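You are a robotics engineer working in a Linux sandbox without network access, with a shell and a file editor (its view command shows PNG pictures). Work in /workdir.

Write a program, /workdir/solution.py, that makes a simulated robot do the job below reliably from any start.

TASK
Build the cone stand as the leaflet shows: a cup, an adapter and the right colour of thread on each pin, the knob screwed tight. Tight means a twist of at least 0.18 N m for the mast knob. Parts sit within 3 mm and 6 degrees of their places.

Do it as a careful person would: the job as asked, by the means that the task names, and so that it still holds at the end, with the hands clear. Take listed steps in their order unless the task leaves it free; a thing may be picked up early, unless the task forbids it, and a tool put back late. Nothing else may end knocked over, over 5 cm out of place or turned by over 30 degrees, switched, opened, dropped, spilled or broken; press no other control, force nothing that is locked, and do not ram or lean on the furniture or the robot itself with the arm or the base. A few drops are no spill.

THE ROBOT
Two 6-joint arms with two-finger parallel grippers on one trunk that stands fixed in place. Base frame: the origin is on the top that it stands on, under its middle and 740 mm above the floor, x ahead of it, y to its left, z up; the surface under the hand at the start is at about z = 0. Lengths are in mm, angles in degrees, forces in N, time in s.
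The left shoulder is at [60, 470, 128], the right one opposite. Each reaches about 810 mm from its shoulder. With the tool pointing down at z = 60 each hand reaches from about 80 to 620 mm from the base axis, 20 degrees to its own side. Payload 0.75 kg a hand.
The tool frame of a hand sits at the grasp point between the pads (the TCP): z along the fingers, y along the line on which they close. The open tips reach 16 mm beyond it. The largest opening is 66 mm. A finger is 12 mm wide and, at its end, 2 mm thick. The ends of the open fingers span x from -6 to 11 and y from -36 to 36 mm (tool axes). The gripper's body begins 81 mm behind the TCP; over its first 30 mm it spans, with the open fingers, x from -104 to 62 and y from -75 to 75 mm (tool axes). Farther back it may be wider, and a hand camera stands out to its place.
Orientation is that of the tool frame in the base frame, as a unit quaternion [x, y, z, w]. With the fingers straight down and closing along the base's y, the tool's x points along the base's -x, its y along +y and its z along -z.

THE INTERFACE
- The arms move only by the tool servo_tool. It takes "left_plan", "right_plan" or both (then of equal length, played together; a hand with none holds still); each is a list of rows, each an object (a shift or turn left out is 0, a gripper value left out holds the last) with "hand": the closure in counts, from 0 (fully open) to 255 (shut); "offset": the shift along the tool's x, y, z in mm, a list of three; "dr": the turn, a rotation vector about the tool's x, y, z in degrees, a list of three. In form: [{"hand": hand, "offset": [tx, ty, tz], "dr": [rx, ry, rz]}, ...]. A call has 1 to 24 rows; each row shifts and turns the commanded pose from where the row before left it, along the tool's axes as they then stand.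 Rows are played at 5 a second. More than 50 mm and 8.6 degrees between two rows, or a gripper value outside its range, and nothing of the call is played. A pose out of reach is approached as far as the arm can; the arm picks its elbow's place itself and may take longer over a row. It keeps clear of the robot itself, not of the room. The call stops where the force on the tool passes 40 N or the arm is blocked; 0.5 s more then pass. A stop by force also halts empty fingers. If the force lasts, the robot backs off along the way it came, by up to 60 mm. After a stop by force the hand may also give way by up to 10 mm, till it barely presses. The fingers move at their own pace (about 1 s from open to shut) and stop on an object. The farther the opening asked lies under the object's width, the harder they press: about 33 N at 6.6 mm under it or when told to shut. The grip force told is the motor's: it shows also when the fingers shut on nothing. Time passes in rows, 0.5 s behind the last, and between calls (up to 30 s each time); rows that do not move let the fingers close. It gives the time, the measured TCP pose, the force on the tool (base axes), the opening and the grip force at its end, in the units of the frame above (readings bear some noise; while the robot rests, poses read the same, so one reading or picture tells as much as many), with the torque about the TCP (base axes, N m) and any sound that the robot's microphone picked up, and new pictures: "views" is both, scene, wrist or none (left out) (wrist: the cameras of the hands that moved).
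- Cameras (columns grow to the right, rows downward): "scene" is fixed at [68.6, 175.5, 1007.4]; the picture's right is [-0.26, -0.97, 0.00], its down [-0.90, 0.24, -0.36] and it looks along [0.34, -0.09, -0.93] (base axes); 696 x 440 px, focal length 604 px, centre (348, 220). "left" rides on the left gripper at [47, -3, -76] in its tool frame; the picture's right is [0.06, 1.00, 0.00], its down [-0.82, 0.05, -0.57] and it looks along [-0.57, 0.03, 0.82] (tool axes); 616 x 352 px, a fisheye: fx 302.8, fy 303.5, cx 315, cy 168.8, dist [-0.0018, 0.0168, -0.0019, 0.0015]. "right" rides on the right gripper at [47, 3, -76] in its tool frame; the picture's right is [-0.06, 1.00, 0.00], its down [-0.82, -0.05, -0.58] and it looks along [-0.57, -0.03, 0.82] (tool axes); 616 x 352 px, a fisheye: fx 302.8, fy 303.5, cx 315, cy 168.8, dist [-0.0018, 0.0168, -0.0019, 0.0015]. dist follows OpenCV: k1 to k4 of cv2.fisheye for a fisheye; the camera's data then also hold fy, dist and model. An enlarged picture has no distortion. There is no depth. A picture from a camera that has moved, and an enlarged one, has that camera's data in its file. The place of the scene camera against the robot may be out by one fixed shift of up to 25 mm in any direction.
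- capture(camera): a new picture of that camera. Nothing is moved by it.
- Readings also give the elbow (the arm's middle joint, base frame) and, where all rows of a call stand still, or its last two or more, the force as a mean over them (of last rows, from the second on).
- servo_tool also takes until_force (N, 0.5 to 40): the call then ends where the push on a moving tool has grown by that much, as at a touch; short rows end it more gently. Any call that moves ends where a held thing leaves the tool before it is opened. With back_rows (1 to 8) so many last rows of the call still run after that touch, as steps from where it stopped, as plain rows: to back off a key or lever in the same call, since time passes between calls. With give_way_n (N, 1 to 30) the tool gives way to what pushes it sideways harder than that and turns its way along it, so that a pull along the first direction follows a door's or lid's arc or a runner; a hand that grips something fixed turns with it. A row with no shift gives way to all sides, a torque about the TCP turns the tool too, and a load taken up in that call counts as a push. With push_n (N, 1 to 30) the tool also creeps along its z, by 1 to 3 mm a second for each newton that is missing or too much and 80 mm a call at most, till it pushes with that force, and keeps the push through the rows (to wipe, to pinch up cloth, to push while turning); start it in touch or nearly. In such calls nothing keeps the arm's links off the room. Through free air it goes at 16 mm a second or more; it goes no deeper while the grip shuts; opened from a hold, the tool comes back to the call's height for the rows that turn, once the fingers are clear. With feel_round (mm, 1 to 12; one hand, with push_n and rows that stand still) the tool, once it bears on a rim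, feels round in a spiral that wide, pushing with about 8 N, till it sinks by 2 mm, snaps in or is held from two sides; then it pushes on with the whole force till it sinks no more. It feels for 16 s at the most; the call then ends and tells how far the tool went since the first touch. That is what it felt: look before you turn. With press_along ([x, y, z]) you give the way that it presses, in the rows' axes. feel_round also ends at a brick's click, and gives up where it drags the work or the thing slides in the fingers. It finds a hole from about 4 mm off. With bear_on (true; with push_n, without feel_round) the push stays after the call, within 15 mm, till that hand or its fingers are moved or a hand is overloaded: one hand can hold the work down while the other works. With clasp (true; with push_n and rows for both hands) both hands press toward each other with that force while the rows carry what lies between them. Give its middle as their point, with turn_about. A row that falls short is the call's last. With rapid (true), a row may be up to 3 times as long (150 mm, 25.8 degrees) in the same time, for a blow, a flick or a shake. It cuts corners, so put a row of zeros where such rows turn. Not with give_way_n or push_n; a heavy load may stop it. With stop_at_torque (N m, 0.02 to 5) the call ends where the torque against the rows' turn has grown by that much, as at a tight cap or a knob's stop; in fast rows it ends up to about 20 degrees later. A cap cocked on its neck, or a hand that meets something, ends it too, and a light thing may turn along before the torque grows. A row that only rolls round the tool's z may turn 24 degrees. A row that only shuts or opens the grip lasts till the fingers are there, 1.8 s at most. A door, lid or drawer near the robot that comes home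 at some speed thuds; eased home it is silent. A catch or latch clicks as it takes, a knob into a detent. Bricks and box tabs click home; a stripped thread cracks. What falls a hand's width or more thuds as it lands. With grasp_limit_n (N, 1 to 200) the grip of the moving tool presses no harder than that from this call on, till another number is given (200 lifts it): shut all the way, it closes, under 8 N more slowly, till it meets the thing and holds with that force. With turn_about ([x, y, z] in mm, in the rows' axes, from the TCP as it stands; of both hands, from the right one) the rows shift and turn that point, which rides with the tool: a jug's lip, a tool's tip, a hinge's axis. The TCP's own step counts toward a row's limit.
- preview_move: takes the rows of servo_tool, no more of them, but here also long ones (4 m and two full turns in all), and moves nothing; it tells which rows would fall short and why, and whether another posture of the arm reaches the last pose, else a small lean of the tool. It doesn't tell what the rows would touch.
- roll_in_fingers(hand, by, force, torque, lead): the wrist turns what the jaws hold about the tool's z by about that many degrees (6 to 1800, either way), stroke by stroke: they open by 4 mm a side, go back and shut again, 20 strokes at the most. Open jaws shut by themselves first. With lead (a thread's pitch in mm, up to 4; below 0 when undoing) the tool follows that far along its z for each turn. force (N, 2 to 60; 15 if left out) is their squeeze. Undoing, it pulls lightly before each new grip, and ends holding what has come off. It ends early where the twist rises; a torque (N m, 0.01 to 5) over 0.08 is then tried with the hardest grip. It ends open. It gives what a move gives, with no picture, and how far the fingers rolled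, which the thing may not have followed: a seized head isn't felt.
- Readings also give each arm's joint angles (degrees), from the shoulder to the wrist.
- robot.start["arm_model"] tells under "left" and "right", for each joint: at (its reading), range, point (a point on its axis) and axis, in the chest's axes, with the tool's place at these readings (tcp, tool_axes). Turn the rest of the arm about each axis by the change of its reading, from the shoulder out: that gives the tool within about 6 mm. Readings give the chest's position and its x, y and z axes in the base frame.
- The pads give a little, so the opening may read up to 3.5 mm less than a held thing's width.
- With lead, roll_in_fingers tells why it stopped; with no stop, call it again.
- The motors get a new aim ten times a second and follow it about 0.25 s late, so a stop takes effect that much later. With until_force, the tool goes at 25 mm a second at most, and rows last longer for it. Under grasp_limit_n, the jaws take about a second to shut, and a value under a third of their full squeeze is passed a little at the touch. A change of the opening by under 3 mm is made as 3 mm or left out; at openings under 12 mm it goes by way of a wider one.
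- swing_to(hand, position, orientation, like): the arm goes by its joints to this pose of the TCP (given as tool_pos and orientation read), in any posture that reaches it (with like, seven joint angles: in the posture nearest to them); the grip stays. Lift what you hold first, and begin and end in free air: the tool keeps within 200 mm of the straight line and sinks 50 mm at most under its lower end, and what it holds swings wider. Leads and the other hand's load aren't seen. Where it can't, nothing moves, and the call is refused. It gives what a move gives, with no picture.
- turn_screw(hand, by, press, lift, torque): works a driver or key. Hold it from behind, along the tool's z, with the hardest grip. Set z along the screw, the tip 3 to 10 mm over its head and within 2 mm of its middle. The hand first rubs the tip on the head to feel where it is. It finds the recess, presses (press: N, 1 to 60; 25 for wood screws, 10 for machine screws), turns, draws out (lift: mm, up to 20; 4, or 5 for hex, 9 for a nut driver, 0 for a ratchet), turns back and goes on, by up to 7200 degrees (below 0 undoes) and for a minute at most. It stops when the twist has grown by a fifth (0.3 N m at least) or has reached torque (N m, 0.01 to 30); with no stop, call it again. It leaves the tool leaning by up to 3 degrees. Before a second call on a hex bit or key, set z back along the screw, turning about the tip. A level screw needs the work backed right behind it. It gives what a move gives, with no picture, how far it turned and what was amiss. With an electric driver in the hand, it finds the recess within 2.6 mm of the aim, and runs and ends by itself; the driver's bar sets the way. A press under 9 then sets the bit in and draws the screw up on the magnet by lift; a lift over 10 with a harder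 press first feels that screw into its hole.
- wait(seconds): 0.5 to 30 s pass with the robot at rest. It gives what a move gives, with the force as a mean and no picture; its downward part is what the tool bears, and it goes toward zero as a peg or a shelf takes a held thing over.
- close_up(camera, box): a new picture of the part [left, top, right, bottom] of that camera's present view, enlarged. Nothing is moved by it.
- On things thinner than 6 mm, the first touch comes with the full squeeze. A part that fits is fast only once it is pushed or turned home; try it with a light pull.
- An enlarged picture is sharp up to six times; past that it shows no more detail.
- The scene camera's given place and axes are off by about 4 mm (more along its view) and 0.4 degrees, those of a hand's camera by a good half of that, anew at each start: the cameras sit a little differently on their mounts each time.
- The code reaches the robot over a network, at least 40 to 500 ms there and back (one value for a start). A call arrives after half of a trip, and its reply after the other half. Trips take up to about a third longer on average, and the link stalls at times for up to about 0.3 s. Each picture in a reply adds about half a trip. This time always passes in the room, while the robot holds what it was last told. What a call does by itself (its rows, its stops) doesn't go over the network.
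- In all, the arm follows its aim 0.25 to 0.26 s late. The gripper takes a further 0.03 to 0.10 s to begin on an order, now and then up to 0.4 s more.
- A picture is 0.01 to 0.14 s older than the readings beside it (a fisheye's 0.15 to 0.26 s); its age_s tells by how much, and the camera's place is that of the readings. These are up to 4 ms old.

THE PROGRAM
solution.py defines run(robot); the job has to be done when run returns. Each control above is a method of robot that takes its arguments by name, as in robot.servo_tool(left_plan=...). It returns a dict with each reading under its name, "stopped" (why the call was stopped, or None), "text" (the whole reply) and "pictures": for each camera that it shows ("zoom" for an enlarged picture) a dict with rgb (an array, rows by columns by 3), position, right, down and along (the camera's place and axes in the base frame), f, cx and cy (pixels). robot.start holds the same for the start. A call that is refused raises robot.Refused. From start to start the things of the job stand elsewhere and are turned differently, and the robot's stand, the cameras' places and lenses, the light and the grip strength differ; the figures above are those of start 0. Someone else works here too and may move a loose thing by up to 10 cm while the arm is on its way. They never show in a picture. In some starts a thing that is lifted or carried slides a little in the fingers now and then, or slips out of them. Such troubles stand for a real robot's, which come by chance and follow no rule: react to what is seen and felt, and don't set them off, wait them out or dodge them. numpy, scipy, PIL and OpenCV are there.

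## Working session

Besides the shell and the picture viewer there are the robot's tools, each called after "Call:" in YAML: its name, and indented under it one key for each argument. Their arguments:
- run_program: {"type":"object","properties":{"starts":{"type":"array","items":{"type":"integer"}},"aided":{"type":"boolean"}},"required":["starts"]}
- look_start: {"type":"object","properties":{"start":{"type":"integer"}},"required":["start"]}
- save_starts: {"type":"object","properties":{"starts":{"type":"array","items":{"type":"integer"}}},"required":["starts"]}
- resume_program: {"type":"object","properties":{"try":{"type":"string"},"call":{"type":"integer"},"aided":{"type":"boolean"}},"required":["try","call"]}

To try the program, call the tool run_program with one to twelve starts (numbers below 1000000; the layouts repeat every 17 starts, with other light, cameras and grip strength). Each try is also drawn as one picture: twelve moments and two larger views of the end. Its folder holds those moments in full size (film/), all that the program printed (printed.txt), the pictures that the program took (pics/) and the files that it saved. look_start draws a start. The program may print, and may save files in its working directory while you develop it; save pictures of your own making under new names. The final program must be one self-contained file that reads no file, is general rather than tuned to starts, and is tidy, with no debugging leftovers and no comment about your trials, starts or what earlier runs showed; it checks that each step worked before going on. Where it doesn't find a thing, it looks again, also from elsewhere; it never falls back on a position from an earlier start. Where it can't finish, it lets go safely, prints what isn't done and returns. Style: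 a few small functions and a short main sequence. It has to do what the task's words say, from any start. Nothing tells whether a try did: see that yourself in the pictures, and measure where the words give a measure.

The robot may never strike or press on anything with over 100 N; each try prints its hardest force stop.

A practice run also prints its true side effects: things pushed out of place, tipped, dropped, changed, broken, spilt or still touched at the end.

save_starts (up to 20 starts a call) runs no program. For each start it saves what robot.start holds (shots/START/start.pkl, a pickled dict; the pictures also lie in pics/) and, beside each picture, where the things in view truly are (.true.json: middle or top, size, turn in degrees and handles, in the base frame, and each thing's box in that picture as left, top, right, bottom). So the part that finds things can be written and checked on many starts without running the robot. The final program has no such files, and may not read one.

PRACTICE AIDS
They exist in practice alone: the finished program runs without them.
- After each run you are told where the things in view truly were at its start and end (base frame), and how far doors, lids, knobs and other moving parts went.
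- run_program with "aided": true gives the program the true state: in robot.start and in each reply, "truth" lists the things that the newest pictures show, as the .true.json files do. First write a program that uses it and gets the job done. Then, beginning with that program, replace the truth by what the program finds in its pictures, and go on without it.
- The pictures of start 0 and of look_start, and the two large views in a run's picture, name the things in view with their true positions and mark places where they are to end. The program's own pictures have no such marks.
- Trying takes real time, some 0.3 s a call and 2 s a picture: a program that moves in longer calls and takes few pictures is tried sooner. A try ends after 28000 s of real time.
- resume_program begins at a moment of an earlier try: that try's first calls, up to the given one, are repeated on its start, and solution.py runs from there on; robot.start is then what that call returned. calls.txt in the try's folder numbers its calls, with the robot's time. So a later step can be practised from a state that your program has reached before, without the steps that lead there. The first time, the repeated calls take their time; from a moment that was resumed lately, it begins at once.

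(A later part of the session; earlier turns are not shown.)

Call:
run_program:
  starts: [131,132,133,134,135,136,137,138,140,141,142,143]

```text
start 131: the program ran to its end; ended at 2049 s after 974 calls; force stops 0; side effects: none; picture: runs/031_start131/film.png
truly, at the start (base frame, mm): cone stand base middle [377.0, 100.0, 42.0], turned -90.0 degrees; spool cup middle [487.0, 305.0, 14.0], turned 90.0 degrees; cone adapter middle [322.0, 310.0, 26.0], turned 90.0 degrees; red embroidery cone middle [514.0, -180.0, 41.0], turned -160.0 degrees; spool cup middle [405.0, 305.0, 14.0], turned 90.0 degrees; cone adapter middle [254.0, 310.0, 26.0], turned 90.0 degrees; yellow embroidery cone middle [432.0, -119.0, 41.0], turned -62.0 degrees; spool cup middle [487.0, 385.0, 14.0], turned 90.0 degrees; cone adapter middle [322.0, 380.0, 26.0], turned 90.0 degrees; green embroidery cone middle [370.0, -215.0, 41.0], turned -18.0 degrees; spool cup middle [405.0, 385.0, 14.0], turned 90.0 degrees; cone adapter middle [254.0, 380.0, 26.0], turned 90.0 degrees; blue embroidery cone middle [364.0, -119.0, 41.0], turned -27.0 degrees; square mast middle [267.0, 96.0, 24.0], turned 131.0 degrees; thread guide bar middle [487.0, 100.0, 23.0], turned -90.0 degrees; mast knob middle [259.0, -162.0, 16.0], turned -5.0 degrees
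truly, at the end (base frame, mm): cone stand base middle [377.0, 100.0, 42.0], turned -90.0 degrees; spool cup middle [377.0, 152.0, 27.0], turned -163.0 degrees; cone adapter middle [377.0, 152.0, 42.0], turned 107.0 degrees; red embroidery cone middle [377.0, 214.0, 57.0], turned -37.0 degrees; spool cup middle [377.0, 215.0, 27.0], turned 1.0 degrees; cone adapter middle [377.0, 214.0, 42.0], turned 68.0 degrees; yellow embroidery cone middle [378.0, 153.0, 57.0], turned -15.0 degrees; spool cup middle [377.0, 48.0, 27.0], turned 106.0 degrees; cone adapter middle [377.0, -14.0, 42.0], turned -34.0 degrees; green embroidery cone middle [377.0, 47.0, 57.0], turned 25.0 degrees; spool cup middle [378.0, -14.0, 27.0], turned 64.0 degrees; cone adapter middle [377.0, 48.0, 42.0], turned 97.0 degrees; blue embroidery cone middle [377.0, -14.0, 57.0], turned 19.0 degrees; square mast middle [377.0, 100.0, 115.0], turned 0.0 degrees; thread guide bar middle [377.0, 100.0, 196.0], turned -90.0 degrees; mast knob middle [269.0, -167.0, 16.0], turned -2.0 degrees
Gave up, as the socket or the mast is not where it was. Not done: knob

start 132: the program ran to its end; ended at 1254 s after 616 calls; force stops 0; side effects: none; picture: runs/031_start132/film.png
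truly, at the start (base frame, mm): cone stand base middle [377.0, 150.0, 42.0], turned -90.0 degrees; spool cup middle [487.0, 355.0, 14.0], turned 90.0 degrees; cone adapter middle [322.0, 360.0, 26.0], turned 90.0 degrees; red embroidery cone middle [526.0, -120.0, 41.0], turned 119.0 degrees; spool cup middle [405.0, 355.0, 14.0], turned 90.0 degrees; cone adapter middle [254.0, 360.0, 26.0], turned 90.0 degrees; yellow embroidery cone middle [457.0, -55.0, 41.0], turned 90.0 degrees; spool cup middle [487.0, 435.0, 14.0], turned 90.0 degrees; cone adapter middle [322.0, 430.0, 26.0], turned 90.0 degrees; green embroidery cone middle [357.0, -167.0, 41.0], turned -95.0 degrees; spool cup middle [405.0, 435.0, 14.0], turned 90.0 degrees; cone adapter middle [254.0, 430.0, 26.0], turned 90.0 degrees; blue embroidery cone middle [367.0, -55.0, 41.0], turned 90.0 degrees; square mast middle [267.0, 146.0, 24.0], turned 134.0 degrees; thread guide bar middle [487.0, 150.0, 23.0], turned -90.0 degrees; mast knob middle [263.0, -93.0, 16.0], turned -35.0 degrees
truly, at the end (base frame, mm): cone stand base middle [377.0, 150.0, 42.0], turned -90.0 degrees; spool cup middle [378.0, 201.0, 27.0], turned -166.0 degrees; cone adapter middle [377.0, 97.0, 42.0], turned 50.0 degrees; red embroidery cone middle [377.0, 264.0, 57.0], turned -109.0 degrees; spool cup middle [377.0, 264.0, 27.0], turned 84.0 degrees; cone adapter middle [378.0, 264.0, 42.0], turned 104.0 degrees; yellow embroidery cone middle [378.0, 201.0, 57.0], turned 150.0 degrees; spool cup middle [378.0, 97.0, 27.0], turned -46.0 degrees; cone adapter middle [378.0, 202.0, 42.0], turned 46.0 degrees; green embroidery cone middle [378.0, 97.0, 57.0], turned -16.0 degrees; spool cup middle [377.0, 35.0,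 27.0], turned -45.0 degrees; cone adapter middle [378.0, 35.0, 42.0], turned 97.0 degrees; blue embroidery cone middle [378.0, 34.0, 57.0], turned 103.0 degrees; square mast middle [377.0, 150.0, 115.0], turned 0.0 degrees; thread guide bar middle [378.0, 150.0, 195.0], turned -89.0 degrees; mast knob middle [377.0, 150.0, 208.0], turned 165.0 degrees

start 133: the program ran to its end; ended at 1304 s after 654 calls; force stops 0; side effects: none; picture: runs/031_start133/film.png
truly, at the start (base frame, mm): cone stand base middle [377.0, 150.0, 42.0], turned -90.0 degrees; spool cup middle [487.0, 355.0, 14.0], turned 90.0 degrees; cone adapter middle [322.0, 360.0, 26.0], turned 90.0 degrees; red embroidery cone middle [489.0, -165.0, 41.0], turned 34.0 degrees; spool cup middle [405.0, 355.0, 14.0], turned 90.0 degrees; cone adapter middle [254.0, 360.0, 26.0], turned 90.0 degrees; yellow embroidery cone middle [487.0, -59.0, 41.0], turned -177.0 degrees; spool cup middle [487.0, 435.0, 14.0], turned 90.0 degrees; cone adapter middle [322.0, 430.0, 26.0], turned 90.0 degrees; green embroidery cone middle [372.0, -168.0, 41.0], turned 175.0 degrees; spool cup middle [405.0, 435.0, 14.0], turned 90.0 degrees; cone adapter middle [254.0, 430.0, 26.0], turned 90.0 degrees; blue embroidery cone middle [367.0, -55.0, 41.0], turned 90.0 degrees; square mast middle [267.0, 146.0, 24.0], turned 137.0 degrees; thread guide bar middle [487.0, 150.0, 23.0], turned -90.0 degrees; mast knob middle [191.0, 46.0, 13.0], turned 102.0 degrees
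truly, at the end (base frame, mm): cone stand base middle [377.0, 150.0, 42.0], turned -90.0 degrees; spool cup middle [378.0, 202.0, 27.0], turned 1.0 degrees; cone adapter middle [377.0, 264.0, 42.0], turned 68.0 degrees; red embroidery cone middle [377.0, 264.0, 57.0], turned 110.0 degrees; spool cup middle [377.0, 264.0, 27.0], turned 15.0 degrees; cone adapter middle [377.0, 202.0, 42.0], turned 91.0 degrees; yellow embroidery cone middle [377.0, 201.0, 57.0], turned -139.0 degrees; spool cup middle [377.0, 99.0, 27.0], turned -45.0 degrees; cone adapter middle [376.0, 37.0, 42.0], turned 121.0 degrees; green embroidery cone middle [376.0, 98.0, 57.0], turned -114.0 degrees; spool cup middle [377.0, 36.0, 27.0], turned -45.0 degrees; cone adapter middle [377.0, 98.0, 42.0], turned 96.0 degrees; blue embroidery cone middle [376.0, 37.0, 57.0], turned 100.0 degrees; square mast middle [377.0, 150.0, 115.0], turned -2.0 degrees; thread guide bar middle [377.0, 150.0, 195.0], turned -91.0 degrees; mast knob middle [377.0, 150.0, 208.0], turned 114.0 degrees

start 134: the program ran to its end; ended at 2180 s after 774 calls; force stops 0; side effects: none; picture: runs/031_start134/film.png
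truly, at the start (base frame, mm): cone stand base middle [377.0, 50.0, 42.0], turned -90.0 degrees; spool cup middle [487.0, 255.0, 14.0], turned 90.0 degrees; cone adapter middle [322.0, 260.0, 26.0], turned 90.0 degrees; red embroidery cone middle [463.0, -246.0, 41.0], turned 128.0 degrees; spool cup middle [405.0, 255.0, 14.0], turned 90.0 degrees; cone adapter middle [254.0, 260.0, 26.0], turned 90.0 degrees; yellow embroidery cone middle [457.0, -155.0, 41.0], turned 90.0 degrees; spool cup middle [487.0, 335.0, 14.0], turned 90.0 degrees; cone adapter middle [322.0, 330.0, 26.0], turned 90.0 degrees; green embroidery cone middle [367.0, -233.0, 41.0], turned 90.0 degrees; spool cup middle [405.0, 335.0, 14.0], turned 90.0 degrees; cone adapter middle [254.0, 330.0, 26.0], turned 90.0 degrees; blue embroidery cone middle [367.0, -155.0, 41.0], turned 90.0 degrees; square mast middle [267.0, 46.0, 24.0], turned 130.0 degrees; thread guide bar middle [487.0, 50.0, 23.0], turned -90.0 degrees; mast knob middle [213.0, -87.0, 16.0], turned 170.0 degrees
truly, at the end (base frame, mm): cone stand base middle [377.0, 50.0, 42.0], turned -90.0 degrees; spool cup middle [377.0, -2.0, 27.0], turned -14.0 degrees; cone adapter middle [377.0, 164.0, 42.0], turned 86.0 degrees; red embroidery cone middle [377.0, 164.0, 57.0], turned -142.0 degrees; spool cup middle [377.0, 164.0, 27.0], turned 0.0 degrees; cone adapter middle [377.0, 102.0, 42.0], turned 90.0 degrees; yellow embroidery cone middle [377.0, 101.0, 57.0], turned 175.0 degrees; spool cup middle [377.0, -64.0, 27.0], turned -30.0 degrees; cone adapter middle [377.0, -2.0, 42.0], turned -17.0 degrees; green embroidery cone middle [377.0, -3.0, 57.0], turned 168.0 degrees; spool cup middle [377.0, 102.0, 27.0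], turned 135.0 degrees; cone adapter middle [377.0, -64.0, 42.0], turned 30.0 degrees; blue embroidery cone middle [378.0, -64.0, 57.0], turned 60.0 degrees; square mast middle [377.0, 50.0, 115.0], turned 0.0 degrees; thread guide bar middle [378.0, 50.0, 196.0], turned -90.0 degrees; mast knob middle [386.0, 42.0, 212.0], turned 71.0 degrees
Gave up, as the knob is not where it was. Not done: knob

start 135: the program ran to its end; ended at 1245 s after 596 calls; force stops 0; side effects: none; picture: runs/031_start135/film.png
truly, at the start (base frame, mm): cone stand base middle [377.0, 150.0, 42.0], turned -90.0 degrees; spool cup middle [487.0, 355.0, 14.0], turned 90.0 degrees; cone adapter middle [322.0, 360.0, 26.0], turned 90.0 degrees; red embroidery cone middle [482.0, -141.0, 41.0], turned 150.0 degrees; spool cup middle [405.0, 355.0, 14.0], turned 90.0 degrees; cone adapter middle [254.0, 360.0, 26.0], turned 90.0 degrees; yellow embroidery cone middle [428.0, -59.0, 41.0], turned -171.0 degrees; spool cup middle [487.0, 435.0, 14.0], turned 90.0 degrees; cone adapter middle [322.0, 430.0, 26.0], turned 90.0 degrees; green embroidery cone middle [367.0, -133.0, 41.0], turned 90.0 degrees; spool cup middle [405.0, 435.0, 14.0], turned 90.0 degrees; cone adapter middle [254.0, 430.0, 26.0], turned 90.0 degrees; blue embroidery cone middle [367.0, -55.0, 41.0], turned 90.0 degrees; square mast middle [267.0, 146.0, 24.0], turned 129.0 degrees; thread guide bar middle [487.0, 150.0, 23.0], turned -90.0 degrees; mast knob middle [219.0, -11.0, 16.0], turned -12.0 degrees
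truly, at the end (base frame, mm): cone stand base middle [377.0, 150.0, 42.0], turned -90.0 degrees; spool cup middle [377.0, 201.0, 27.0], turned -164.0 degrees; cone adapter middle [378.0, 202.0, 42.0], turned 106.0 degrees; red embroidery cone middle [377.0, 263.0, 57.0], turned -136.0 degrees; spool cup middle [377.0, 264.0, 27.0], turned 2.0 degrees; cone adapter middle [377.0, 264.0, 42.0], turned 125.0 degrees; yellow embroidery cone middle [379.0, 202.0, 57.0], turned -168.0 degrees; spool cup middle [377.0, 36.0, 27.0], turned 121.0 degrees; cone adapter middle [377.0, 36.0, 42.0], turned 115.0 degrees; green embroidery cone middle [377.0, 96.0, 57.0], turned 102.0 degrees; spool cup middle [377.0, 98.0, 27.0], turned 136.0 degrees; cone adapter middle [377.0, 97.0, 42.0], turned 109.0 degrees; blue embroidery cone middle [377.0, 35.0, 57.0], turned 81.0 degrees; square mast middle [377.0, 150.0, 115.0], turned -1.0 degrees; thread guide bar middle [377.0, 150.0, 195.0], turned -89.0 degrees; mast knob middle [377.0, 150.0, 208.0], turned -154.0 degrees

start 136: the program ran to its end; ended at 1176 s after 597 calls; force stops 0; side effects: none; picture: runs/031_start136/film.png
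truly, at the start (base frame, mm): cone stand base middle [377.0, 150.0, 42.0], turned -90.0 degrees; spool cup middle [487.0, 355.0, 14.0], turned 90.0 degrees; cone adapter middle [322.0, 360.0, 26.0], turned 90.0 degrees; red embroidery cone middle [495.0, -225.0, 17.0], turned 168.0 degrees; spool cup middle [405.0, 355.0, 14.0], turned 90.0 degrees; cone adapter middle [254.0, 360.0, 26.0], turned 90.0 degrees; yellow embroidery cone middle [434.0, -40.0, 41.0], turned -78.0 degrees; spool cup middle [487.0, 435.0, 14.0], turned 90.0 degrees; cone adapter middle [322.0, 430.0, 26.0], turned 90.0 degrees; green embroidery cone middle [369.0, -119.0, 41.0], turned -89.0 degrees; spool cup middle [405.0, 435.0, 14.0], turned 90.0 degrees; cone adapter middle [254.0, 430.0, 26.0], turned 90.0 degrees; blue embroidery cone middle [367.0, -55.0, 41.0], turned 90.0 degrees; square mast middle [267.0, 146.0, 24.0], turned 127.0 degrees; thread guide bar middle [487.0, 150.0, 23.0], turned -90.0 degrees; mast knob middle [297.0, -79.0, 16.0], turned 25.0 degrees
truly, at the end (base frame, mm): cone stand base middle [377.0, 150.0, 42.0], turned -90.0 degrees; spool cup middle [377.0, 202.0, 27.0], turned 1.0 degrees; cone adapter middle [377.0, 98.0, 42.0], turned 111.0 degrees; red embroidery cone middle [378.0, 264.0, 57.0], turned -73.0 degrees; spool cup middle [377.0, 265.0, 27.0], turned 1.0 degrees; cone adapter middle [377.0, 264.0, 42.0], turned 124.0 degrees; yellow embroidery cone middle [378.0, 201.0, 57.0], turned -73.0 degrees; spool cup middle [376.0, 36.0, 27.0], turned -45.0 degrees; cone adapter middle [377.0, 36.0, 42.0], turned 102.0 degrees; green embroidery cone middle [377.0, 97.0, 57.0], turned -59.0 degrees; spool cup middle [377.0, 99.0, 27.0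], turned -30.0 degrees; cone adapter middle [378.0, 202.0, 42.0], turned 108.0 degrees; blue embroidery cone middle [377.0, 36.0, 57.0], turned 90.0 degrees; square mast middle [377.0, 150.0, 115.0], turned -1.0 degrees; thread guide bar middle [377.0, 150.0, 195.0], turned -90.0 degrees; mast knob middle [377.0, 150.0, 208.0], turned -163.0 degrees

start 137: the program ran to its end; ended at 1963 s after 1026 calls; force stops 0; side effects: none; picture: runs/031_start137/film.png
truly, at the start (base frame, mm): cone stand base middle [377.0, 150.0, 42.0], turned -90.0 degrees; spool cup middle [487.0, 355.0, 14.0], turned 90.0 degrees; cone adapter middle [322.0, 360.0, 26.0], turned 90.0 degrees; red embroidery cone middle [589.0, -136.0, 17.0], turned 97.0 degrees; spool cup middle [405.0, 355.0, 14.0], turned 90.0 degrees; cone adapter middle [254.0, 360.0, 26.0], turned 90.0 degrees; yellow embroidery cone middle [438.0, -68.0, 41.0], turned -166.0 degrees; spool cup middle [487.0, 435.0, 14.0], turned 90.0 degrees; cone adapter middle [322.0, 430.0, 26.0], turned 90.0 degrees; green embroidery cone middle [367.0, -133.0, 41.0], turned 90.0 degrees; spool cup middle [405.0, 435.0, 14.0], turned 90.0 degrees; cone adapter middle [254.0, 430.0, 26.0], turned 90.0 degrees; blue embroidery cone middle [367.0, -55.0, 41.0], turned 90.0 degrees; square mast middle [267.0, 146.0, 24.0], turned 126.0 degrees; thread guide bar middle [487.0, 150.0, 23.0], turned -90.0 degrees; mast knob middle [296.0, -104.0, 16.0], turned -129.0 degrees
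truly, at the end (base frame, mm): cone stand base middle [378.0, 150.0, 42.0], turned -90.0 degrees; spool cup middle [378.0, 203.0, 27.0], turned -1.0 degrees; cone adapter middle [378.0, 203.0, 42.0], turned 114.0 degrees; red embroidery cone middle [377.0, 264.0, 57.0], turned -174.0 degrees; spool cup middle [378.0, 264.0, 27.0], turned -1.0 degrees; cone adapter middle [378.0, 264.0, 42.0], turned 85.0 degrees; spool cup middle [378.0, 36.0, 27.0], turned 44.0 degrees; cone adapter middle [378.0, 98.0, 42.0], turned 133.0 degrees; green embroidery cone middle [379.0, 98.0, 57.0], turned 88.0 degrees; spool cup middle [378.0, 98.0, 27.0], turned -31.0 degrees; cone adapter middle [378.0, 36.0, 42.0], turned 100.0 degrees; blue embroidery cone middle [379.0, 37.0, 57.0], turned 94.0 degrees; square mast middle [378.0, 150.0, 115.0], turned -2.0 degrees; thread guide bar middle [378.0, 150.0, 195.0], turned -90.0 degrees; mast knob middle [378.0, 150.0, 208.0], turned 7.0 degrees; red napkin middle [287.0, 572.0, 22.0], its own corners [[207.0, 659.0, 4.0], [227.0, 491.0, 21.0], [373.0, 495.0, 6.0], [367.0, 652.0, 4.0]], 40% lying open

start 138: the program ran to its end; ended at 1469 s after 631 calls; force stops 0; side effects: none; picture: runs/031_start138/film.png
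truly, at the start (base frame, mm): cone stand base middle [377.0, 150.0, 42.0], turned -90.0 degrees; spool cup middle [487.0, 355.0, 14.0], turned 90.0 degrees; cone adapter middle [322.0, 360.0, 26.0], turned 90.0 degrees; red embroidery cone middle [595.0, -131.0, 17.0], turned 67.0 degrees; spool cup middle [405.0, 355.0, 14.0], turned 90.0 degrees; cone adapter middle [254.0, 360.0, 26.0], turned 90.0 degrees; yellow embroidery cone middle [458.0, -30.0, 41.0], turned -56.0 degrees; spool cup middle [487.0, 435.0, 14.0], turned 90.0 degrees; cone adapter middle [322.0, 430.0, 26.0], turned 90.0 degrees; green embroidery cone middle [367.0, -133.0, 41.0], turned 90.0 degrees; spool cup middle [405.0, 435.0, 14.0], turned 90.0 degrees; cone adapter middle [254.0, 430.0, 26.0], turned 90.0 degrees; blue embroidery cone middle [367.0, -55.0, 41.0], turned 90.0 degrees; square mast middle [267.0, 146.0, 24.0], turned 129.0 degrees; thread guide bar middle [487.0, 150.0, 23.0], turned -90.0 degrees; mast knob middle [268.0, -92.0, 16.0], turned 66.0 degrees
truly, at the end (base frame, mm): cone stand base middle [377.0, 150.0, 42.0], turned -90.0 degrees; spool cup middle [377.0, 202.0, 27.0], turned 89.0 degrees; cone adapter middle [377.0, 264.0, 42.0], turned 119.0 degrees; red embroidery cone middle [376.0, 264.0, 57.0], turned 164.0 degrees; spool cup middle [377.0, 264.0, 27.0], turned 14.0 degrees; cone adapter middle [377.0, 202.0, 42.0], turned 90.0 degrees; yellow embroidery cone middle [378.0, 202.0, 57.0], turned -57.0 degrees; spool cup middle [377.0, 98.0, 27.0], turned -30.0 degrees; cone adapter middle [377.0, 98.0, 42.0], turned 43.0 degrees; green embroidery cone middle [377.0, 99.0, 57.0], turned 90.0 degrees; spool cup middle [377.0, 36.0, 27.0],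 turned -45.0 degrees; cone adapter middle [377.0, 36.0, 42.0], turned 97.0 degrees; blue embroidery cone middle [377.0, 36.0, 57.0], turned 93.0 degrees; square mast middle [377.0, 150.0, 115.0], turned -2.0 degrees; thread guide bar middle [377.0, 150.0, 195.0], turned -92.0 degrees; mast knob middle [377.0, 150.0, 208.0], turned -45.0 degrees

start 140: the program ran to its end; ended at 1167 s after 609 calls; force stops 0; side effects: none; picture: runs/031_start140/film.png
truly, at the start (base frame, mm): cone stand base middle [377.0, 150.0, 42.0], turned -90.0 degrees; spool cup middle [487.0, 355.0, 14.0], turned 90.0 degrees; cone adapter middle [322.0, 360.0, 26.0], turned 90.0 degrees; red embroidery cone middle [436.0, -228.0, 17.0], turned 16.0 degrees; spool cup middle [405.0, 355.0, 14.0], turned 90.0 degrees; cone adapter middle [254.0, 360.0, 26.0], turned 90.0 degrees; yellow embroidery cone middle [480.0, -60.0, 41.0], turned 161.0 degrees; spool cup middle [487.0, 435.0, 14.0], turned 90.0 degrees; cone adapter middle [322.0, 430.0, 26.0], turned 90.0 degrees; green embroidery cone middle [363.0, -142.0, 41.0], turned 20.0 degrees; spool cup middle [405.0, 435.0, 14.0], turned 90.0 degrees; cone adapter middle [260.0, 443.0, 26.0], turned -134.0 degrees; blue embroidery cone middle [367.0, -55.0, 41.0], turned 90.0 degrees; square mast middle [267.0, 146.0, 24.0], turned 128.0 degrees; thread guide bar middle [487.0, 150.0, 23.0], turned -90.0 degrees; mast knob middle [213.0, -100.0, 16.0], turned 87.0 degrees
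truly, at the end (base frame, mm): cone stand base middle [377.0, 150.0, 42.0], turned -90.0 degrees; spool cup middle [378.0, 202.0, 27.0], turned -166.0 degrees; cone adapter middle [378.0, 201.0, 42.0], turned 107.0 degrees; red embroidery cone middle [378.0, 264.0, 57.0], turned 18.0 degrees; spool cup middle [377.0, 264.0, 27.0], turned 75.0 degrees; cone adapter middle [377.0, 264.0, 42.0], turned 104.0 degrees; yellow embroidery cone middle [378.0, 201.0, 57.0], turned -155.0 degrees; spool cup middle [377.0, 36.0, 27.0], turned -46.0 degrees; cone adapter middle [377.0, 98.0, 42.0], turned 114.0 degrees; green embroidery cone middle [376.0, 97.0, 57.0], turned 18.0 degrees; spool cup middle [377.0, 98.0, 27.0], turned -31.0 degrees; cone adapter middle [377.0, 36.0, 42.0], turned -103.0 degrees; blue embroidery cone middle [377.0, 35.0, 57.0], turned 90.0 degrees; square mast middle [377.0, 150.0, 115.0], turned -1.0 degrees; thread guide bar middle [377.0, 150.0, 195.0], turned -89.0 degrees; mast knob middle [377.0, 150.0, 208.0], turned -99.0 degrees

start 141: the program ran to its end; ended at 1292 s after 676 calls; force stops 0; side effects: none; picture: runs/031_start141/film.png
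truly, at the start (base frame, mm): cone stand base middle [377.0, 150.0, 42.0], turned -90.0 degrees; spool cup middle [487.0, 355.0, 14.0], turned 90.0 degrees; cone adapter middle [322.0, 360.0, 26.0], turned 90.0 degrees; red embroidery cone middle [594.0, -142.0, 17.0], turned -86.0 degrees; spool cup middle [405.0, 355.0, 14.0], turned 90.0 degrees; cone adapter middle [254.0, 360.0, 26.0], turned 90.0 degrees; yellow embroidery cone middle [457.0, -55.0, 41.0], turned 90.0 degrees; spool cup middle [487.0, 435.0, 14.0], turned 90.0 degrees; cone adapter middle [322.0, 430.0, 26.0], turned 90.0 degrees; green embroidery cone middle [388.0, -254.0, 33.0], turned -53.0 degrees; spool cup middle [405.0, 435.0, 14.0], turned 90.0 degrees; cone adapter middle [254.0, 430.0, 26.0], turned 90.0 degrees; blue embroidery cone middle [367.0, -55.0, 41.0], turned 90.0 degrees; square mast middle [267.0, 146.0, 24.0], turned 134.0 degrees; thread guide bar middle [487.0, 150.0, 23.0], turned -90.0 degrees; mast knob middle [244.0, -64.0, 16.0], turned -122.0 degrees
truly, at the end (base frame, mm): cone stand base middle [377.0, 150.0, 42.0], turned -90.0 degrees; spool cup middle [377.0, 202.0, 27.0], turned -165.0 degrees; cone adapter middle [377.0, 202.0, 42.0], turned 124.0 degrees; red embroidery cone middle [377.0, 264.0, 57.0], turned -84.0 degrees; spool cup middle [377.0, 264.0, 27.0], turned 150.0 degrees; cone adapter middle [378.0, 264.0, 42.0], turned 103.0 degrees; yellow embroidery cone middle [378.0, 201.0, 57.0], turned 139.0 degrees; spool cup middle [377.0, 36.0, 27.0], turned -45.0 degrees; cone adapter middle [377.0, 36.0, 42.0], turned 134.0 degrees; green embroidery cone middle [377.0, 97.0, 57.0], turned 37.0 degrees; spool cup middle [377.0, 98.0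, 27.0], turned -30.0 degrees; cone adapter middle [377.0, 98.0, 42.0], turned 114.0 degrees; blue embroidery cone middle [377.0, 36.0, 57.0], turned 80.0 degrees; square mast middle [377.0, 150.0, 115.0], turned -2.0 degrees; thread guide bar middle [377.0, 150.0, 195.0], turned -90.0 degrees; mast knob middle [377.0, 150.0, 208.0], turned 178.0 degrees

start 142: the program ran to its end; ended at 1275 s after 663 calls; force stops 0; side effects: none; picture: runs/031_start142/film.png
truly, at the start (base frame, mm): cone stand base middle [376.0, 137.0, 42.0], turned 79.0 degrees; spool cup middle [487.0, 355.0, 14.0], turned 90.0 degrees; cone adapter middle [322.0, 360.0, 26.0], turned 90.0 degrees; red embroidery cone middle [504.0, -99.0, 41.0], turned -168.0 degrees; spool cup middle [405.0, 355.0, 14.0], turned 90.0 degrees; cone adapter middle [254.0, 360.0, 26.0], turned 90.0 degrees; yellow embroidery cone middle [499.0, -29.0, 41.0], turned -48.0 degrees; spool cup middle [487.0, 435.0, 14.0], turned 90.0 degrees; cone adapter middle [322.0, 430.0, 26.0], turned 90.0 degrees; green embroidery cone middle [351.0, -120.0, 41.0], turned 110.0 degrees; spool cup middle [405.0, 435.0, 14.0], turned 90.0 degrees; cone adapter middle [254.0, 430.0, 26.0], turned 90.0 degrees; blue embroidery cone middle [367.0, -55.0, 41.0], turned 90.0 degrees; square mast middle [267.0, 146.0, 24.0], turned 123.0 degrees; thread guide bar middle [487.0, 150.0, 23.0], turned -90.0 degrees; mast knob middle [235.0, -22.0, 16.0], turned 41.0 degrees
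truly, at the end (base frame, mm): cone stand base middle [376.0, 137.0, 42.0], turned 79.0 degrees; spool cup middle [367.0, 86.0, 27.0], turned -176.0 degrees; cone adapter middle [354.0, 25.0, 42.0], turned 96.0 degrees; red embroidery cone middle [354.0, 25.0, 57.0], turned -155.0 degrees; spool cup middle [355.0, 24.0, 27.0], turned -11.0 degrees; cone adapter middle [367.0, 86.0, 42.0], turned 91.0 degrees; yellow embroidery cone middle [366.0, 86.0, 57.0], turned -47.0 degrees; spool cup middle [387.0, 188.0, 27.0], turned -41.0 degrees; cone adapter middle [399.0, 248.0, 42.0], turned 150.0 degrees; green embroidery cone middle [388.0, 187.0, 57.0], turned 166.0 degrees; spool cup middle [399.0, 248.0, 27.0], turned -41.0 degrees; cone adapter middle [387.0, 188.0, 42.0], turned 122.0 degrees; blue embroidery cone middle [400.0, 248.0, 57.0], turned 111.0 degrees; square mast middle [267.0, 140.0, 24.0], turned 3.0 degrees; thread guide bar middle [487.0, 150.0, 23.0], turned -90.0 degrees; mast knob middle [235.0, -22.0, 16.0], turned 41.0 degrees
Gave up, as the socket or the mast is not where it was. Not done: mast, bar, knob

start 143: the program ran to its end; ended at 1294 s after 670 calls; force stops 0; side effects: none; picture: runs/031_start143/film.png
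truly, at the start (base frame, mm): cone stand base middle [377.0, 150.0, 42.0], turned -90.0 degrees; spool cup middle [487.0, 355.0, 14.0], turned 90.0 degrees; cone adapter middle [322.0, 360.0, 26.0], turned 90.0 degrees; red embroidery cone middle [582.0, -193.0, 17.0], turned -121.0 degrees; spool cup middle [405.0, 355.0, 14.0], turned 90.0 degrees; cone adapter middle [254.0, 360.0, 26.0], turned 90.0 degrees; yellow embroidery cone middle [434.0, -52.0, 41.0], turned -118.0 degrees; spool cup middle [487.0, 435.0, 14.0], turned 90.0 degrees; cone adapter middle [322.0, 430.0, 26.0], turned 90.0 degrees; green embroidery cone middle [367.0, -133.0, 41.0], turned 90.0 degrees; spool cup middle [405.0, 435.0, 14.0], turned 90.0 degrees; cone adapter middle [254.0, 430.0, 26.0], turned 90.0 degrees; blue embroidery cone middle [367.0, -55.0, 41.0], turned 90.0 degrees; square mast middle [267.0, 146.0, 24.0], turned 126.0 degrees; thread guide bar middle [487.0, 150.0, 23.0], turned -90.0 degrees; mast knob middle [263.0, 0.0, 16.0], turned -140.0 degrees
truly, at the end (base frame, mm): cone stand base middle [377.0, 150.0, 42.0], turned -90.0 degrees; spool cup middle [377.0, 36.0, 27.0], turned 179.0 degrees; cone adapter middle [377.0, 264.0, 42.0], turned 129.0 degrees; red embroidery cone middle [377.0, 265.0, 57.0], turned -63.0 degrees; spool cup middle [377.0, 264.0, 27.0], turned 73.0 degrees; cone adapter middle [377.0, 36.0, 42.0], turned 77.0 degrees; yellow embroidery cone middle [378.0, 201.0, 57.0], turned -46.0 degrees; spool cup middle [377.0, 202.0, 27.0], turned -28.0 degrees; cone adapter middle [377.0, 98.0, 42.0], turned -22.0 degrees; green embroidery cone middle [377.0, 96.0, 57.0], turned 103.0 degrees; spool cup middle [377.0, 98.0, 27.0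], turned -30.0 degrees; cone adapter middle [378.0, 202.0, 42.0], turned 109.0 degrees; blue embroidery cone middle [377.0, 35.0, 57.0], turned 94.0 degrees; square mast middle [377.0, 150.0, 115.0], turned -1.0 degrees; thread guide bar middle [377.0, 150.0, 195.0], turned -89.0 degrees; mast knob middle [377.0, 150.0, 208.0], turned 176.0 degrees
```

```bash
cd /workdir/dev; for s in 131 142; do echo "== $s"; grep -n "TROUBLE" ../runs/031_start$s/log.txt | cut -c1-100| head -4; grep -B12 -m2 "TROUBLE what=the socket" ../runs/031_start$s/log.txt | cut -c1-150; done; echo == 134; sed -n '/snap fitted=14/,$p' ../runs/031_start134/log.txt | grep -v "detect" | cut -c1-170 | head -70; for d in ../runs/031_*; do echo "${d: -3} $(grep -c TROUBLE $d/log.txt) $(grep 'TROUBLE' $d/log.txt | sed 's/TROUBLE what=//' | head -6 | tr '\n' ';')"; done
```

```text
== 131
78:124 TROUBLE what=the fingers did not get the cup
121:231 TROUBLE what=a move was stopped: stopped in row 4 (left hand): the held thing left the tool;
144:305 TROUBLE what=the adapter cannot be brought within reach
219:507 TROUBLE what=a part did not stay where it was put
645 trimmed at=[-0.62 -0.1  10.31] steps=[0.09 0.  ]
646 dipped at=[ 1.94  0.8  -5.03] force=[ 0.6 -1.8  2.4]
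647 lowered level=-1 at=[1.05 0.47 1.46] force=[ 1.3 -1.   3.4]
651   fit seated bar score=0.93 tries=2 moved=[ 0.11 -0.37  0.2   0.24 -0.26 -0.14]
651 seated? kind=bar miss=[ 0.11 -0.37  0.2   0.24 -0.26 -0.14]
651 snap fitted=14
651 plan kind=knob side=left cost=13.35 grasp=[ -3.42   0.    19.4    0.   160.     0.  ] start=[ 276.28 -153.75    7.79    0.44   -1.76  -75.56] end=
655   fit sight knob score=0.82 tries=2 moved=[-0.13 -0.86 -0.44 -0.08  1.01  0.15]
666 shut miss=[ 0.14 -1.17  3.68 -0.21  0.01  0.  ] width=24.50 force=17.80
670   fit gauge knob score=0.83 tries=2 moved=[ 1.53 -0.14 -1.61  0.38  1.4  -0.15]
673   fit anchor bar score=0.00 tries=10 moved=[0. 0. 0. 0. 0. 0.]
673   fit anchor bar score=0.00 tries=10 moved=[0. 0. 0. 0. 0. 0.]
673 TROUBLE what=the socket or the mast is not where it was
679   fit gauge knob score=0.83 tries=2 moved=[ 0.09 -0.01 -0.15  0.07  0.18 -0.02]
685   fit sight knob score=0.83 tries=2 moved=[ 1.12 -0.52 -4.23  0.83  0.67  0.08]
686 plan kind=knob side=left cost=18.43 grasp=[ -3.42   0.    19.4    0.   160.     0.  ] start=[ 277.37 -157.74    7.87   -0.41   -0.22  -75.51] end=
689   fit sight knob score=0.86 tries=2 moved=[-0.12  0.23 -0.49 -0.28 -0.03  0.03]
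700 shut miss=[ 1.8  -0.24  6.66 -0.77 -0.34 -0.05] width=24.50 force=18.30
704   fit gauge knob score=0.84 tries=2 moved=[ 0.82 -0.05 -1.64 -0.01  1.22  0.01]
708   fit anchor bar score=0.00 tries=10 moved=[0. 0. 0. 0. 0. 0.]
708   fit anchor bar score=0.00 tries=10 moved=[0. 0. 0. 0. 0. 0.]
708 TROUBLE what=the socket or the mast is not where it was
== 142
196:390 TROUBLE what=a move was stopped: stopped in row 6 (left hand): the held thing left the tool;
206:415 TROUBLE what=the socket or the mast is not where it was
215:446 TROUBLE what=the socket or the mast is not where it was
224:477 TROUBLE what=the socket or the mast is not where it was
389 shut miss=[-0.14 -0.47  1.55  0.41  0.08  0.08] width=11.00 force=33.00
390   [servo_tool stopped: stopped in row 6 (left hand): the held thing left the tool; the commanded pose is now the measured one]
390 TROUBLE what=a move was stopped: stopped in row 6 (left hand): the held thing left the tool; the commanded pose is now the measured one
400 detect kind=mast place=[414.07 -72.14  27.  ] score=0.21 middle=[394.95 -61.75  24.48] z=[ 0.47 -0.88  0.01] clear=-4.82
400 detect kind=mast place=[263. 146.  27.] score=0.90 middle=[261.86 150.31  24.43] z=[ 0.   -1.    0.01] clear=0.22
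400 refound kind=mast middle=[261.86 150.31  24.43] z=[ 0.   -1.    0.01]
400 plan kind=mast side=left cost=11.41 grasp=[ -6.93   0.    56.     0.   120.     0.  ] start=[261.66 243.55  23.27  68.01  69.83 -70.56] end=[371.4
403   fit sight mast score=0.87 tries=2 moved=[-0.18 -0.96 -2.62 -0.76 -0.29  0.11]
407 shut miss=[-0.02 -0.84  1.58 -0.12  0.1   0.25] width=11.00 force=33.10
411   fit gauge mast score=0.79 tries=10 moved=[ 0.56  0.31 -3.95 -0.16  2.66 -0.03]
415   fit anchor base score=0.00 tries=10 moved=[0. 0. 0. 0. 0. 0.]
415   fit anchor None score=0.00 tries=10 moved=[0. 0. 0. 0. 0. 0.]
415 TROUBLE what=the socket or the mast is not where it was
422   fit gauge mast score=0.72 tries=10 moved=[-0.48  0.14  4.3  -0.42 -3.24  0.22]
428   fit sight mast score=0.83 tries=2 moved=[-0.17  0.07 -0.57 -0.15 -0.43  0.3 ]
429 plan kind=mast side=left cost=12.74 grasp=[ -6.93   0.    56.     0.   120.     0.  ] start=[261.91 241.76  20.54  67.47  68.71 -70.1 ] end=[371.4
432   fit sight mast score=0.94 tries=2 moved=[ 0.18 -0.   -0.62 -0.28 -0.12 -0.05]
438 shut miss=[-0.34 -0.03  0.46  0.13  0.06  0.1 ] width=11.00 force=33.10
442   fit gauge mast score=0.76 tries=10 moved=[ 0.73  0.27 -4.34  0.    3.3  -0.1 ]
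446   fit anchor base score=0.00 tries=10 moved=[0. 0. 0. 0. 0. 0.]
446   fit anchor None score=0.00 tries=10 moved=[0. 0. 0. 0. 0. 0.]
446 TROUBLE what=the socket or the mast is not where it was
== 134
431 snap fitted=14
431 plan kind=knob side=left cost=7.27 grasp=[ -3.42   0.    19.4    0.   160.     0.  ] start=[212.19 -89.43   7.55   1.28   0.33  -0.86] end=[377.42  45.77 200.    -0. 
436   fit sight knob score=0.86 tries=2 moved=[ 0.76  0.09 -0.76 -0.66 -0.6   0.02]
441 shut miss=[-0.06  0.67 -1.49  0.24  0.07  0.14] width=24.70 force=17.40
445   fit gauge knob score=0.82 tries=2 moved=[ 0.39  0.26 -0.48  0.2   0.69 -0.1 ]
448   fit anchor bar score=0.85 tries=2 moved=[ 0.2  -0.4   0.28  0.01 -0.    0.17]
448   fit anchor bar score=0.85 tries=2 moved=[-0.    0.02  0.05  0.01 -0.    0.17]
448   fit anchor bar score=0.92 tries=2 moved=[ 0.46  0.42 -0.04  0.01  0.    0.41]
448   fit anchor mast score=0.84 tries=2 moved=[-0.17  0.28 -0.15 -0.02 -0.01  0.04]
448   fit witness knob score=0.67 tries=20 moved=[ 1.58 -0.01 -1.55  0.36  1.88 -0.06]
456 trimmed at=[-0.58 -0.77 13.54] steps=[-0.05 -0.06]
457 dipped at=[0.88 1.22 0.02] force=[-0.8  0.6  2.4]
458 deeper at=[ 2.87  1.49 -2.37] force=[-0.8  0.   5.8]
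462   fit seated knob score=0.21 tries=10 moved=[-3.07 -0.18  0.23 -0.05  0.25  0.06]
465   fit seated knob score=0.19 tries=10 moved=[-1.64 -0.4  -0.35  0.35  0.55  0.  ]
467   fit seated knob score=0.23 tries=10 moved=[ 1.72 -0.3   3.78  0.09 -0.17  0.  ]
467 TROUBLE what=the knob is not on its seat
470   fit seated knob score=0.25 tries=10 moved=[ 2.23  0.21  2.41 -0.09  0.72 -0.04]
473   fit seated knob score=0.19 tries=10 moved=[-1.15 -0.41  0.85 -0.02 -0.25  0.01]
475   fit seated knob score=0.20 tries=10 moved=[ 1.87  0.38  2.41  0.28 -0.17 -0.03]
499 refound kind=knob middle=[254.69  57.9   32.65] z=[0.03 0.53 0.85]
499 plan kind=knob side=left cost=5.31 grasp=[ -3.42   0.    19.4    0.   160.     0.  ] start=[254.6   53.52  25.95 -23.49  26.75  88.16] end=[377.42  45.77 200.    -0. 
504   fit sight knob score=0.00 tries=10 moved=[0. 0. 0. 0. 0. 0.]
504 TROUBLE what=the knob is not where it was
549 refound kind=knob middle=[356.88 129.96  29.53] z=[-1.    0.01  0.  ]
549 plan kind=knob side=left cost=114.45 grasp=[-13.11   0.    19.18   0.   125.     0.  ] start=[ 364.88  129.87   29.74  125.88   -4.48 -126.09] end=[164.34 -65.66  13.
554   fit sight knob score=0.22 tries=10 moved=[ 3.13  1.16 -0.2   0.02  0.49  0.01]
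554 TROUBLE what=the knob is not where it was
638 refound kind=knob middle=[  76.59 -339.92   20.  ] z=[-0.13  0.29 -0.95]
638 plan kind=knob side=right cost=16.20 grasp=[-8.19  0.    4.26  0.   55.    0.  ] start=[  77.63 -342.     27.66 -140.51   93.35   22.78] end=[164.34 -65.66  13.06 -35
642   fit sight knob score=0.00 tries=10 moved=[0. 0. 0. 0. 0. 0.]
642 TROUBLE what=the knob is not where it was
655 refound kind=knob middle=[ 557.27 -190.98   71.81] z=[ 0.4  -0.02  0.91]
655 plan kind=knob side=right cost=19.90 grasp=[   5.74    0.     18.19   -0.   -145.     -0.  ] start=[ 554.   -190.58   64.51  -22.02   17.18 -108.66] end=[170.   -59.7
660   fit sight knob score=0.11 tries=10 moved=[ 9.24  3.8   0.12 -0.02  0.09  0.02]
660 TROUBLE what=the knob is not where it was
674 refound kind=knob middle=[311.81  76.1   25.13] z=[-0.82 -0.57  0.12]
674 plan kind=knob side=left cost=12.45 grasp=[   5.74    0.     18.19   -0.   -145.     -0.  ] start=[318.36  80.64  24.37  26.33 -79.74  26.99] end=[170.    59.78   0. 
680   fit sight knob score=0.14 tries=10 moved=[-5.9   0.32 -1.32  0.03  0.06  0.26]
680 TROUBLE what=the knob is not where it was
694 refound kind=knob middle=[459.27 509.27  96.02] z=[ 0.01 -0.38 -0.92]
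694 plan kind=knob side=left cost=14.75 grasp=[  9.4    0.     6.58   0.   -70.     0.  ] start=[ 459.33  512.14  103.49  112.84 -117.7    23.62] end=[177.97  59.3   13.0
698   fit sight knob score=0.29 tries=10 moved=[-4.78  2.52  0.79 -0.39  1.2  -0.49]
698 TROUBLE what=the knob is not where it was
712 refound kind=knob middle=[545.55 143.49  77.49] z=[ 0.44  0.87 -0.24]
712 plan kind=knob side=left cost=30.51 grasp=[ 10.   0.  10.  -0. -90.  -0.] start=[542.03 136.62  79.6  -87.7  -92.97 -96.43] end=[ 164.34  -65.66   13.06 -100.84  -41.
716   fit sight knob score=0.23 tries=10 moved=[-9.77  1.36 -0.29  0.06  0.02  0.29]
716 TROUBLE what=the knob is not where it was
729 refound kind=knob middle=[522.91 353.31  80.57] z=[ 0.86 -0.12  0.49]
729 plan kind=knob side=left cost=19.58 grasp=[ -7.07   0.    17.07   0.   135.     0.  ] start=[515.9  354.33  76.83   3.85  60.6   -7.41] end=[ 170.    -60.22    0.    
732   fit sight knob score=0.13 tries=10 moved=[-2.8  -3.65  0.04 -0.31 -0.41  0.5 ]
732 TROUBLE what=the knob is not where it was
760 refound kind=knob middle=[251.67  57.83  32.44] z=[0.05 0.52 0.85]
760 plan kind=knob side=left cost=4.57 grasp=[ -3.42   0.    19.4    0.   160.     0.  ] start=[251.16  53.53  25.71 -23.3   25.23  81.74] end=[377.42  45.77 200.    -0. 
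765   fit sight knob score=0.00 tries=10 moved=[0. 0. 0. 0. 0. 0.]
765 TROUBLE what=the knob is not where it was
131 14 124 the fingers did not get the cup;231 a move was stopped: stopped in row 4 (left hand): the held thing left the tool; the commanded pose is now the measured one;305 the adapter cannot be brought within reach;507 a part did not stay where it was put;673 the socket or the mast is not where it was;708 the socket or the mast is not where it was;
132 1 48 the fingers did not get the cup;
133 1 141 the adapter is not where it was;
134 10 467 the knob is not on its seat;504 the knob is not where it was;554 the knob is not where it was;642 the knob is not where it was;660 the knob is not where it was;680 the knob is not where it was;
135 0 
136 0 
137 2 120 the fingers did not get the cup;912 the knob does not get tight;
138 1 70 the fingers did not get the cup;
140 1 44 the cup is not where it was;
141 0 
142 10 390 a move was stopped: stopped in row 6 (left hand): the held thing left the tool; the commanded pose is now the measured one;415 the socket or the mast is not where it was;446 the socket or the mast is not where it was;477 the socket or the mast is not where it was;507 the socket or the mast is not where it was;536 the socket or the mast is not where it was;
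143 1 279 a move was stopped: stopped in row 5 (left hand): the held thing left the tool; the commanded pose is now the measured one;
```

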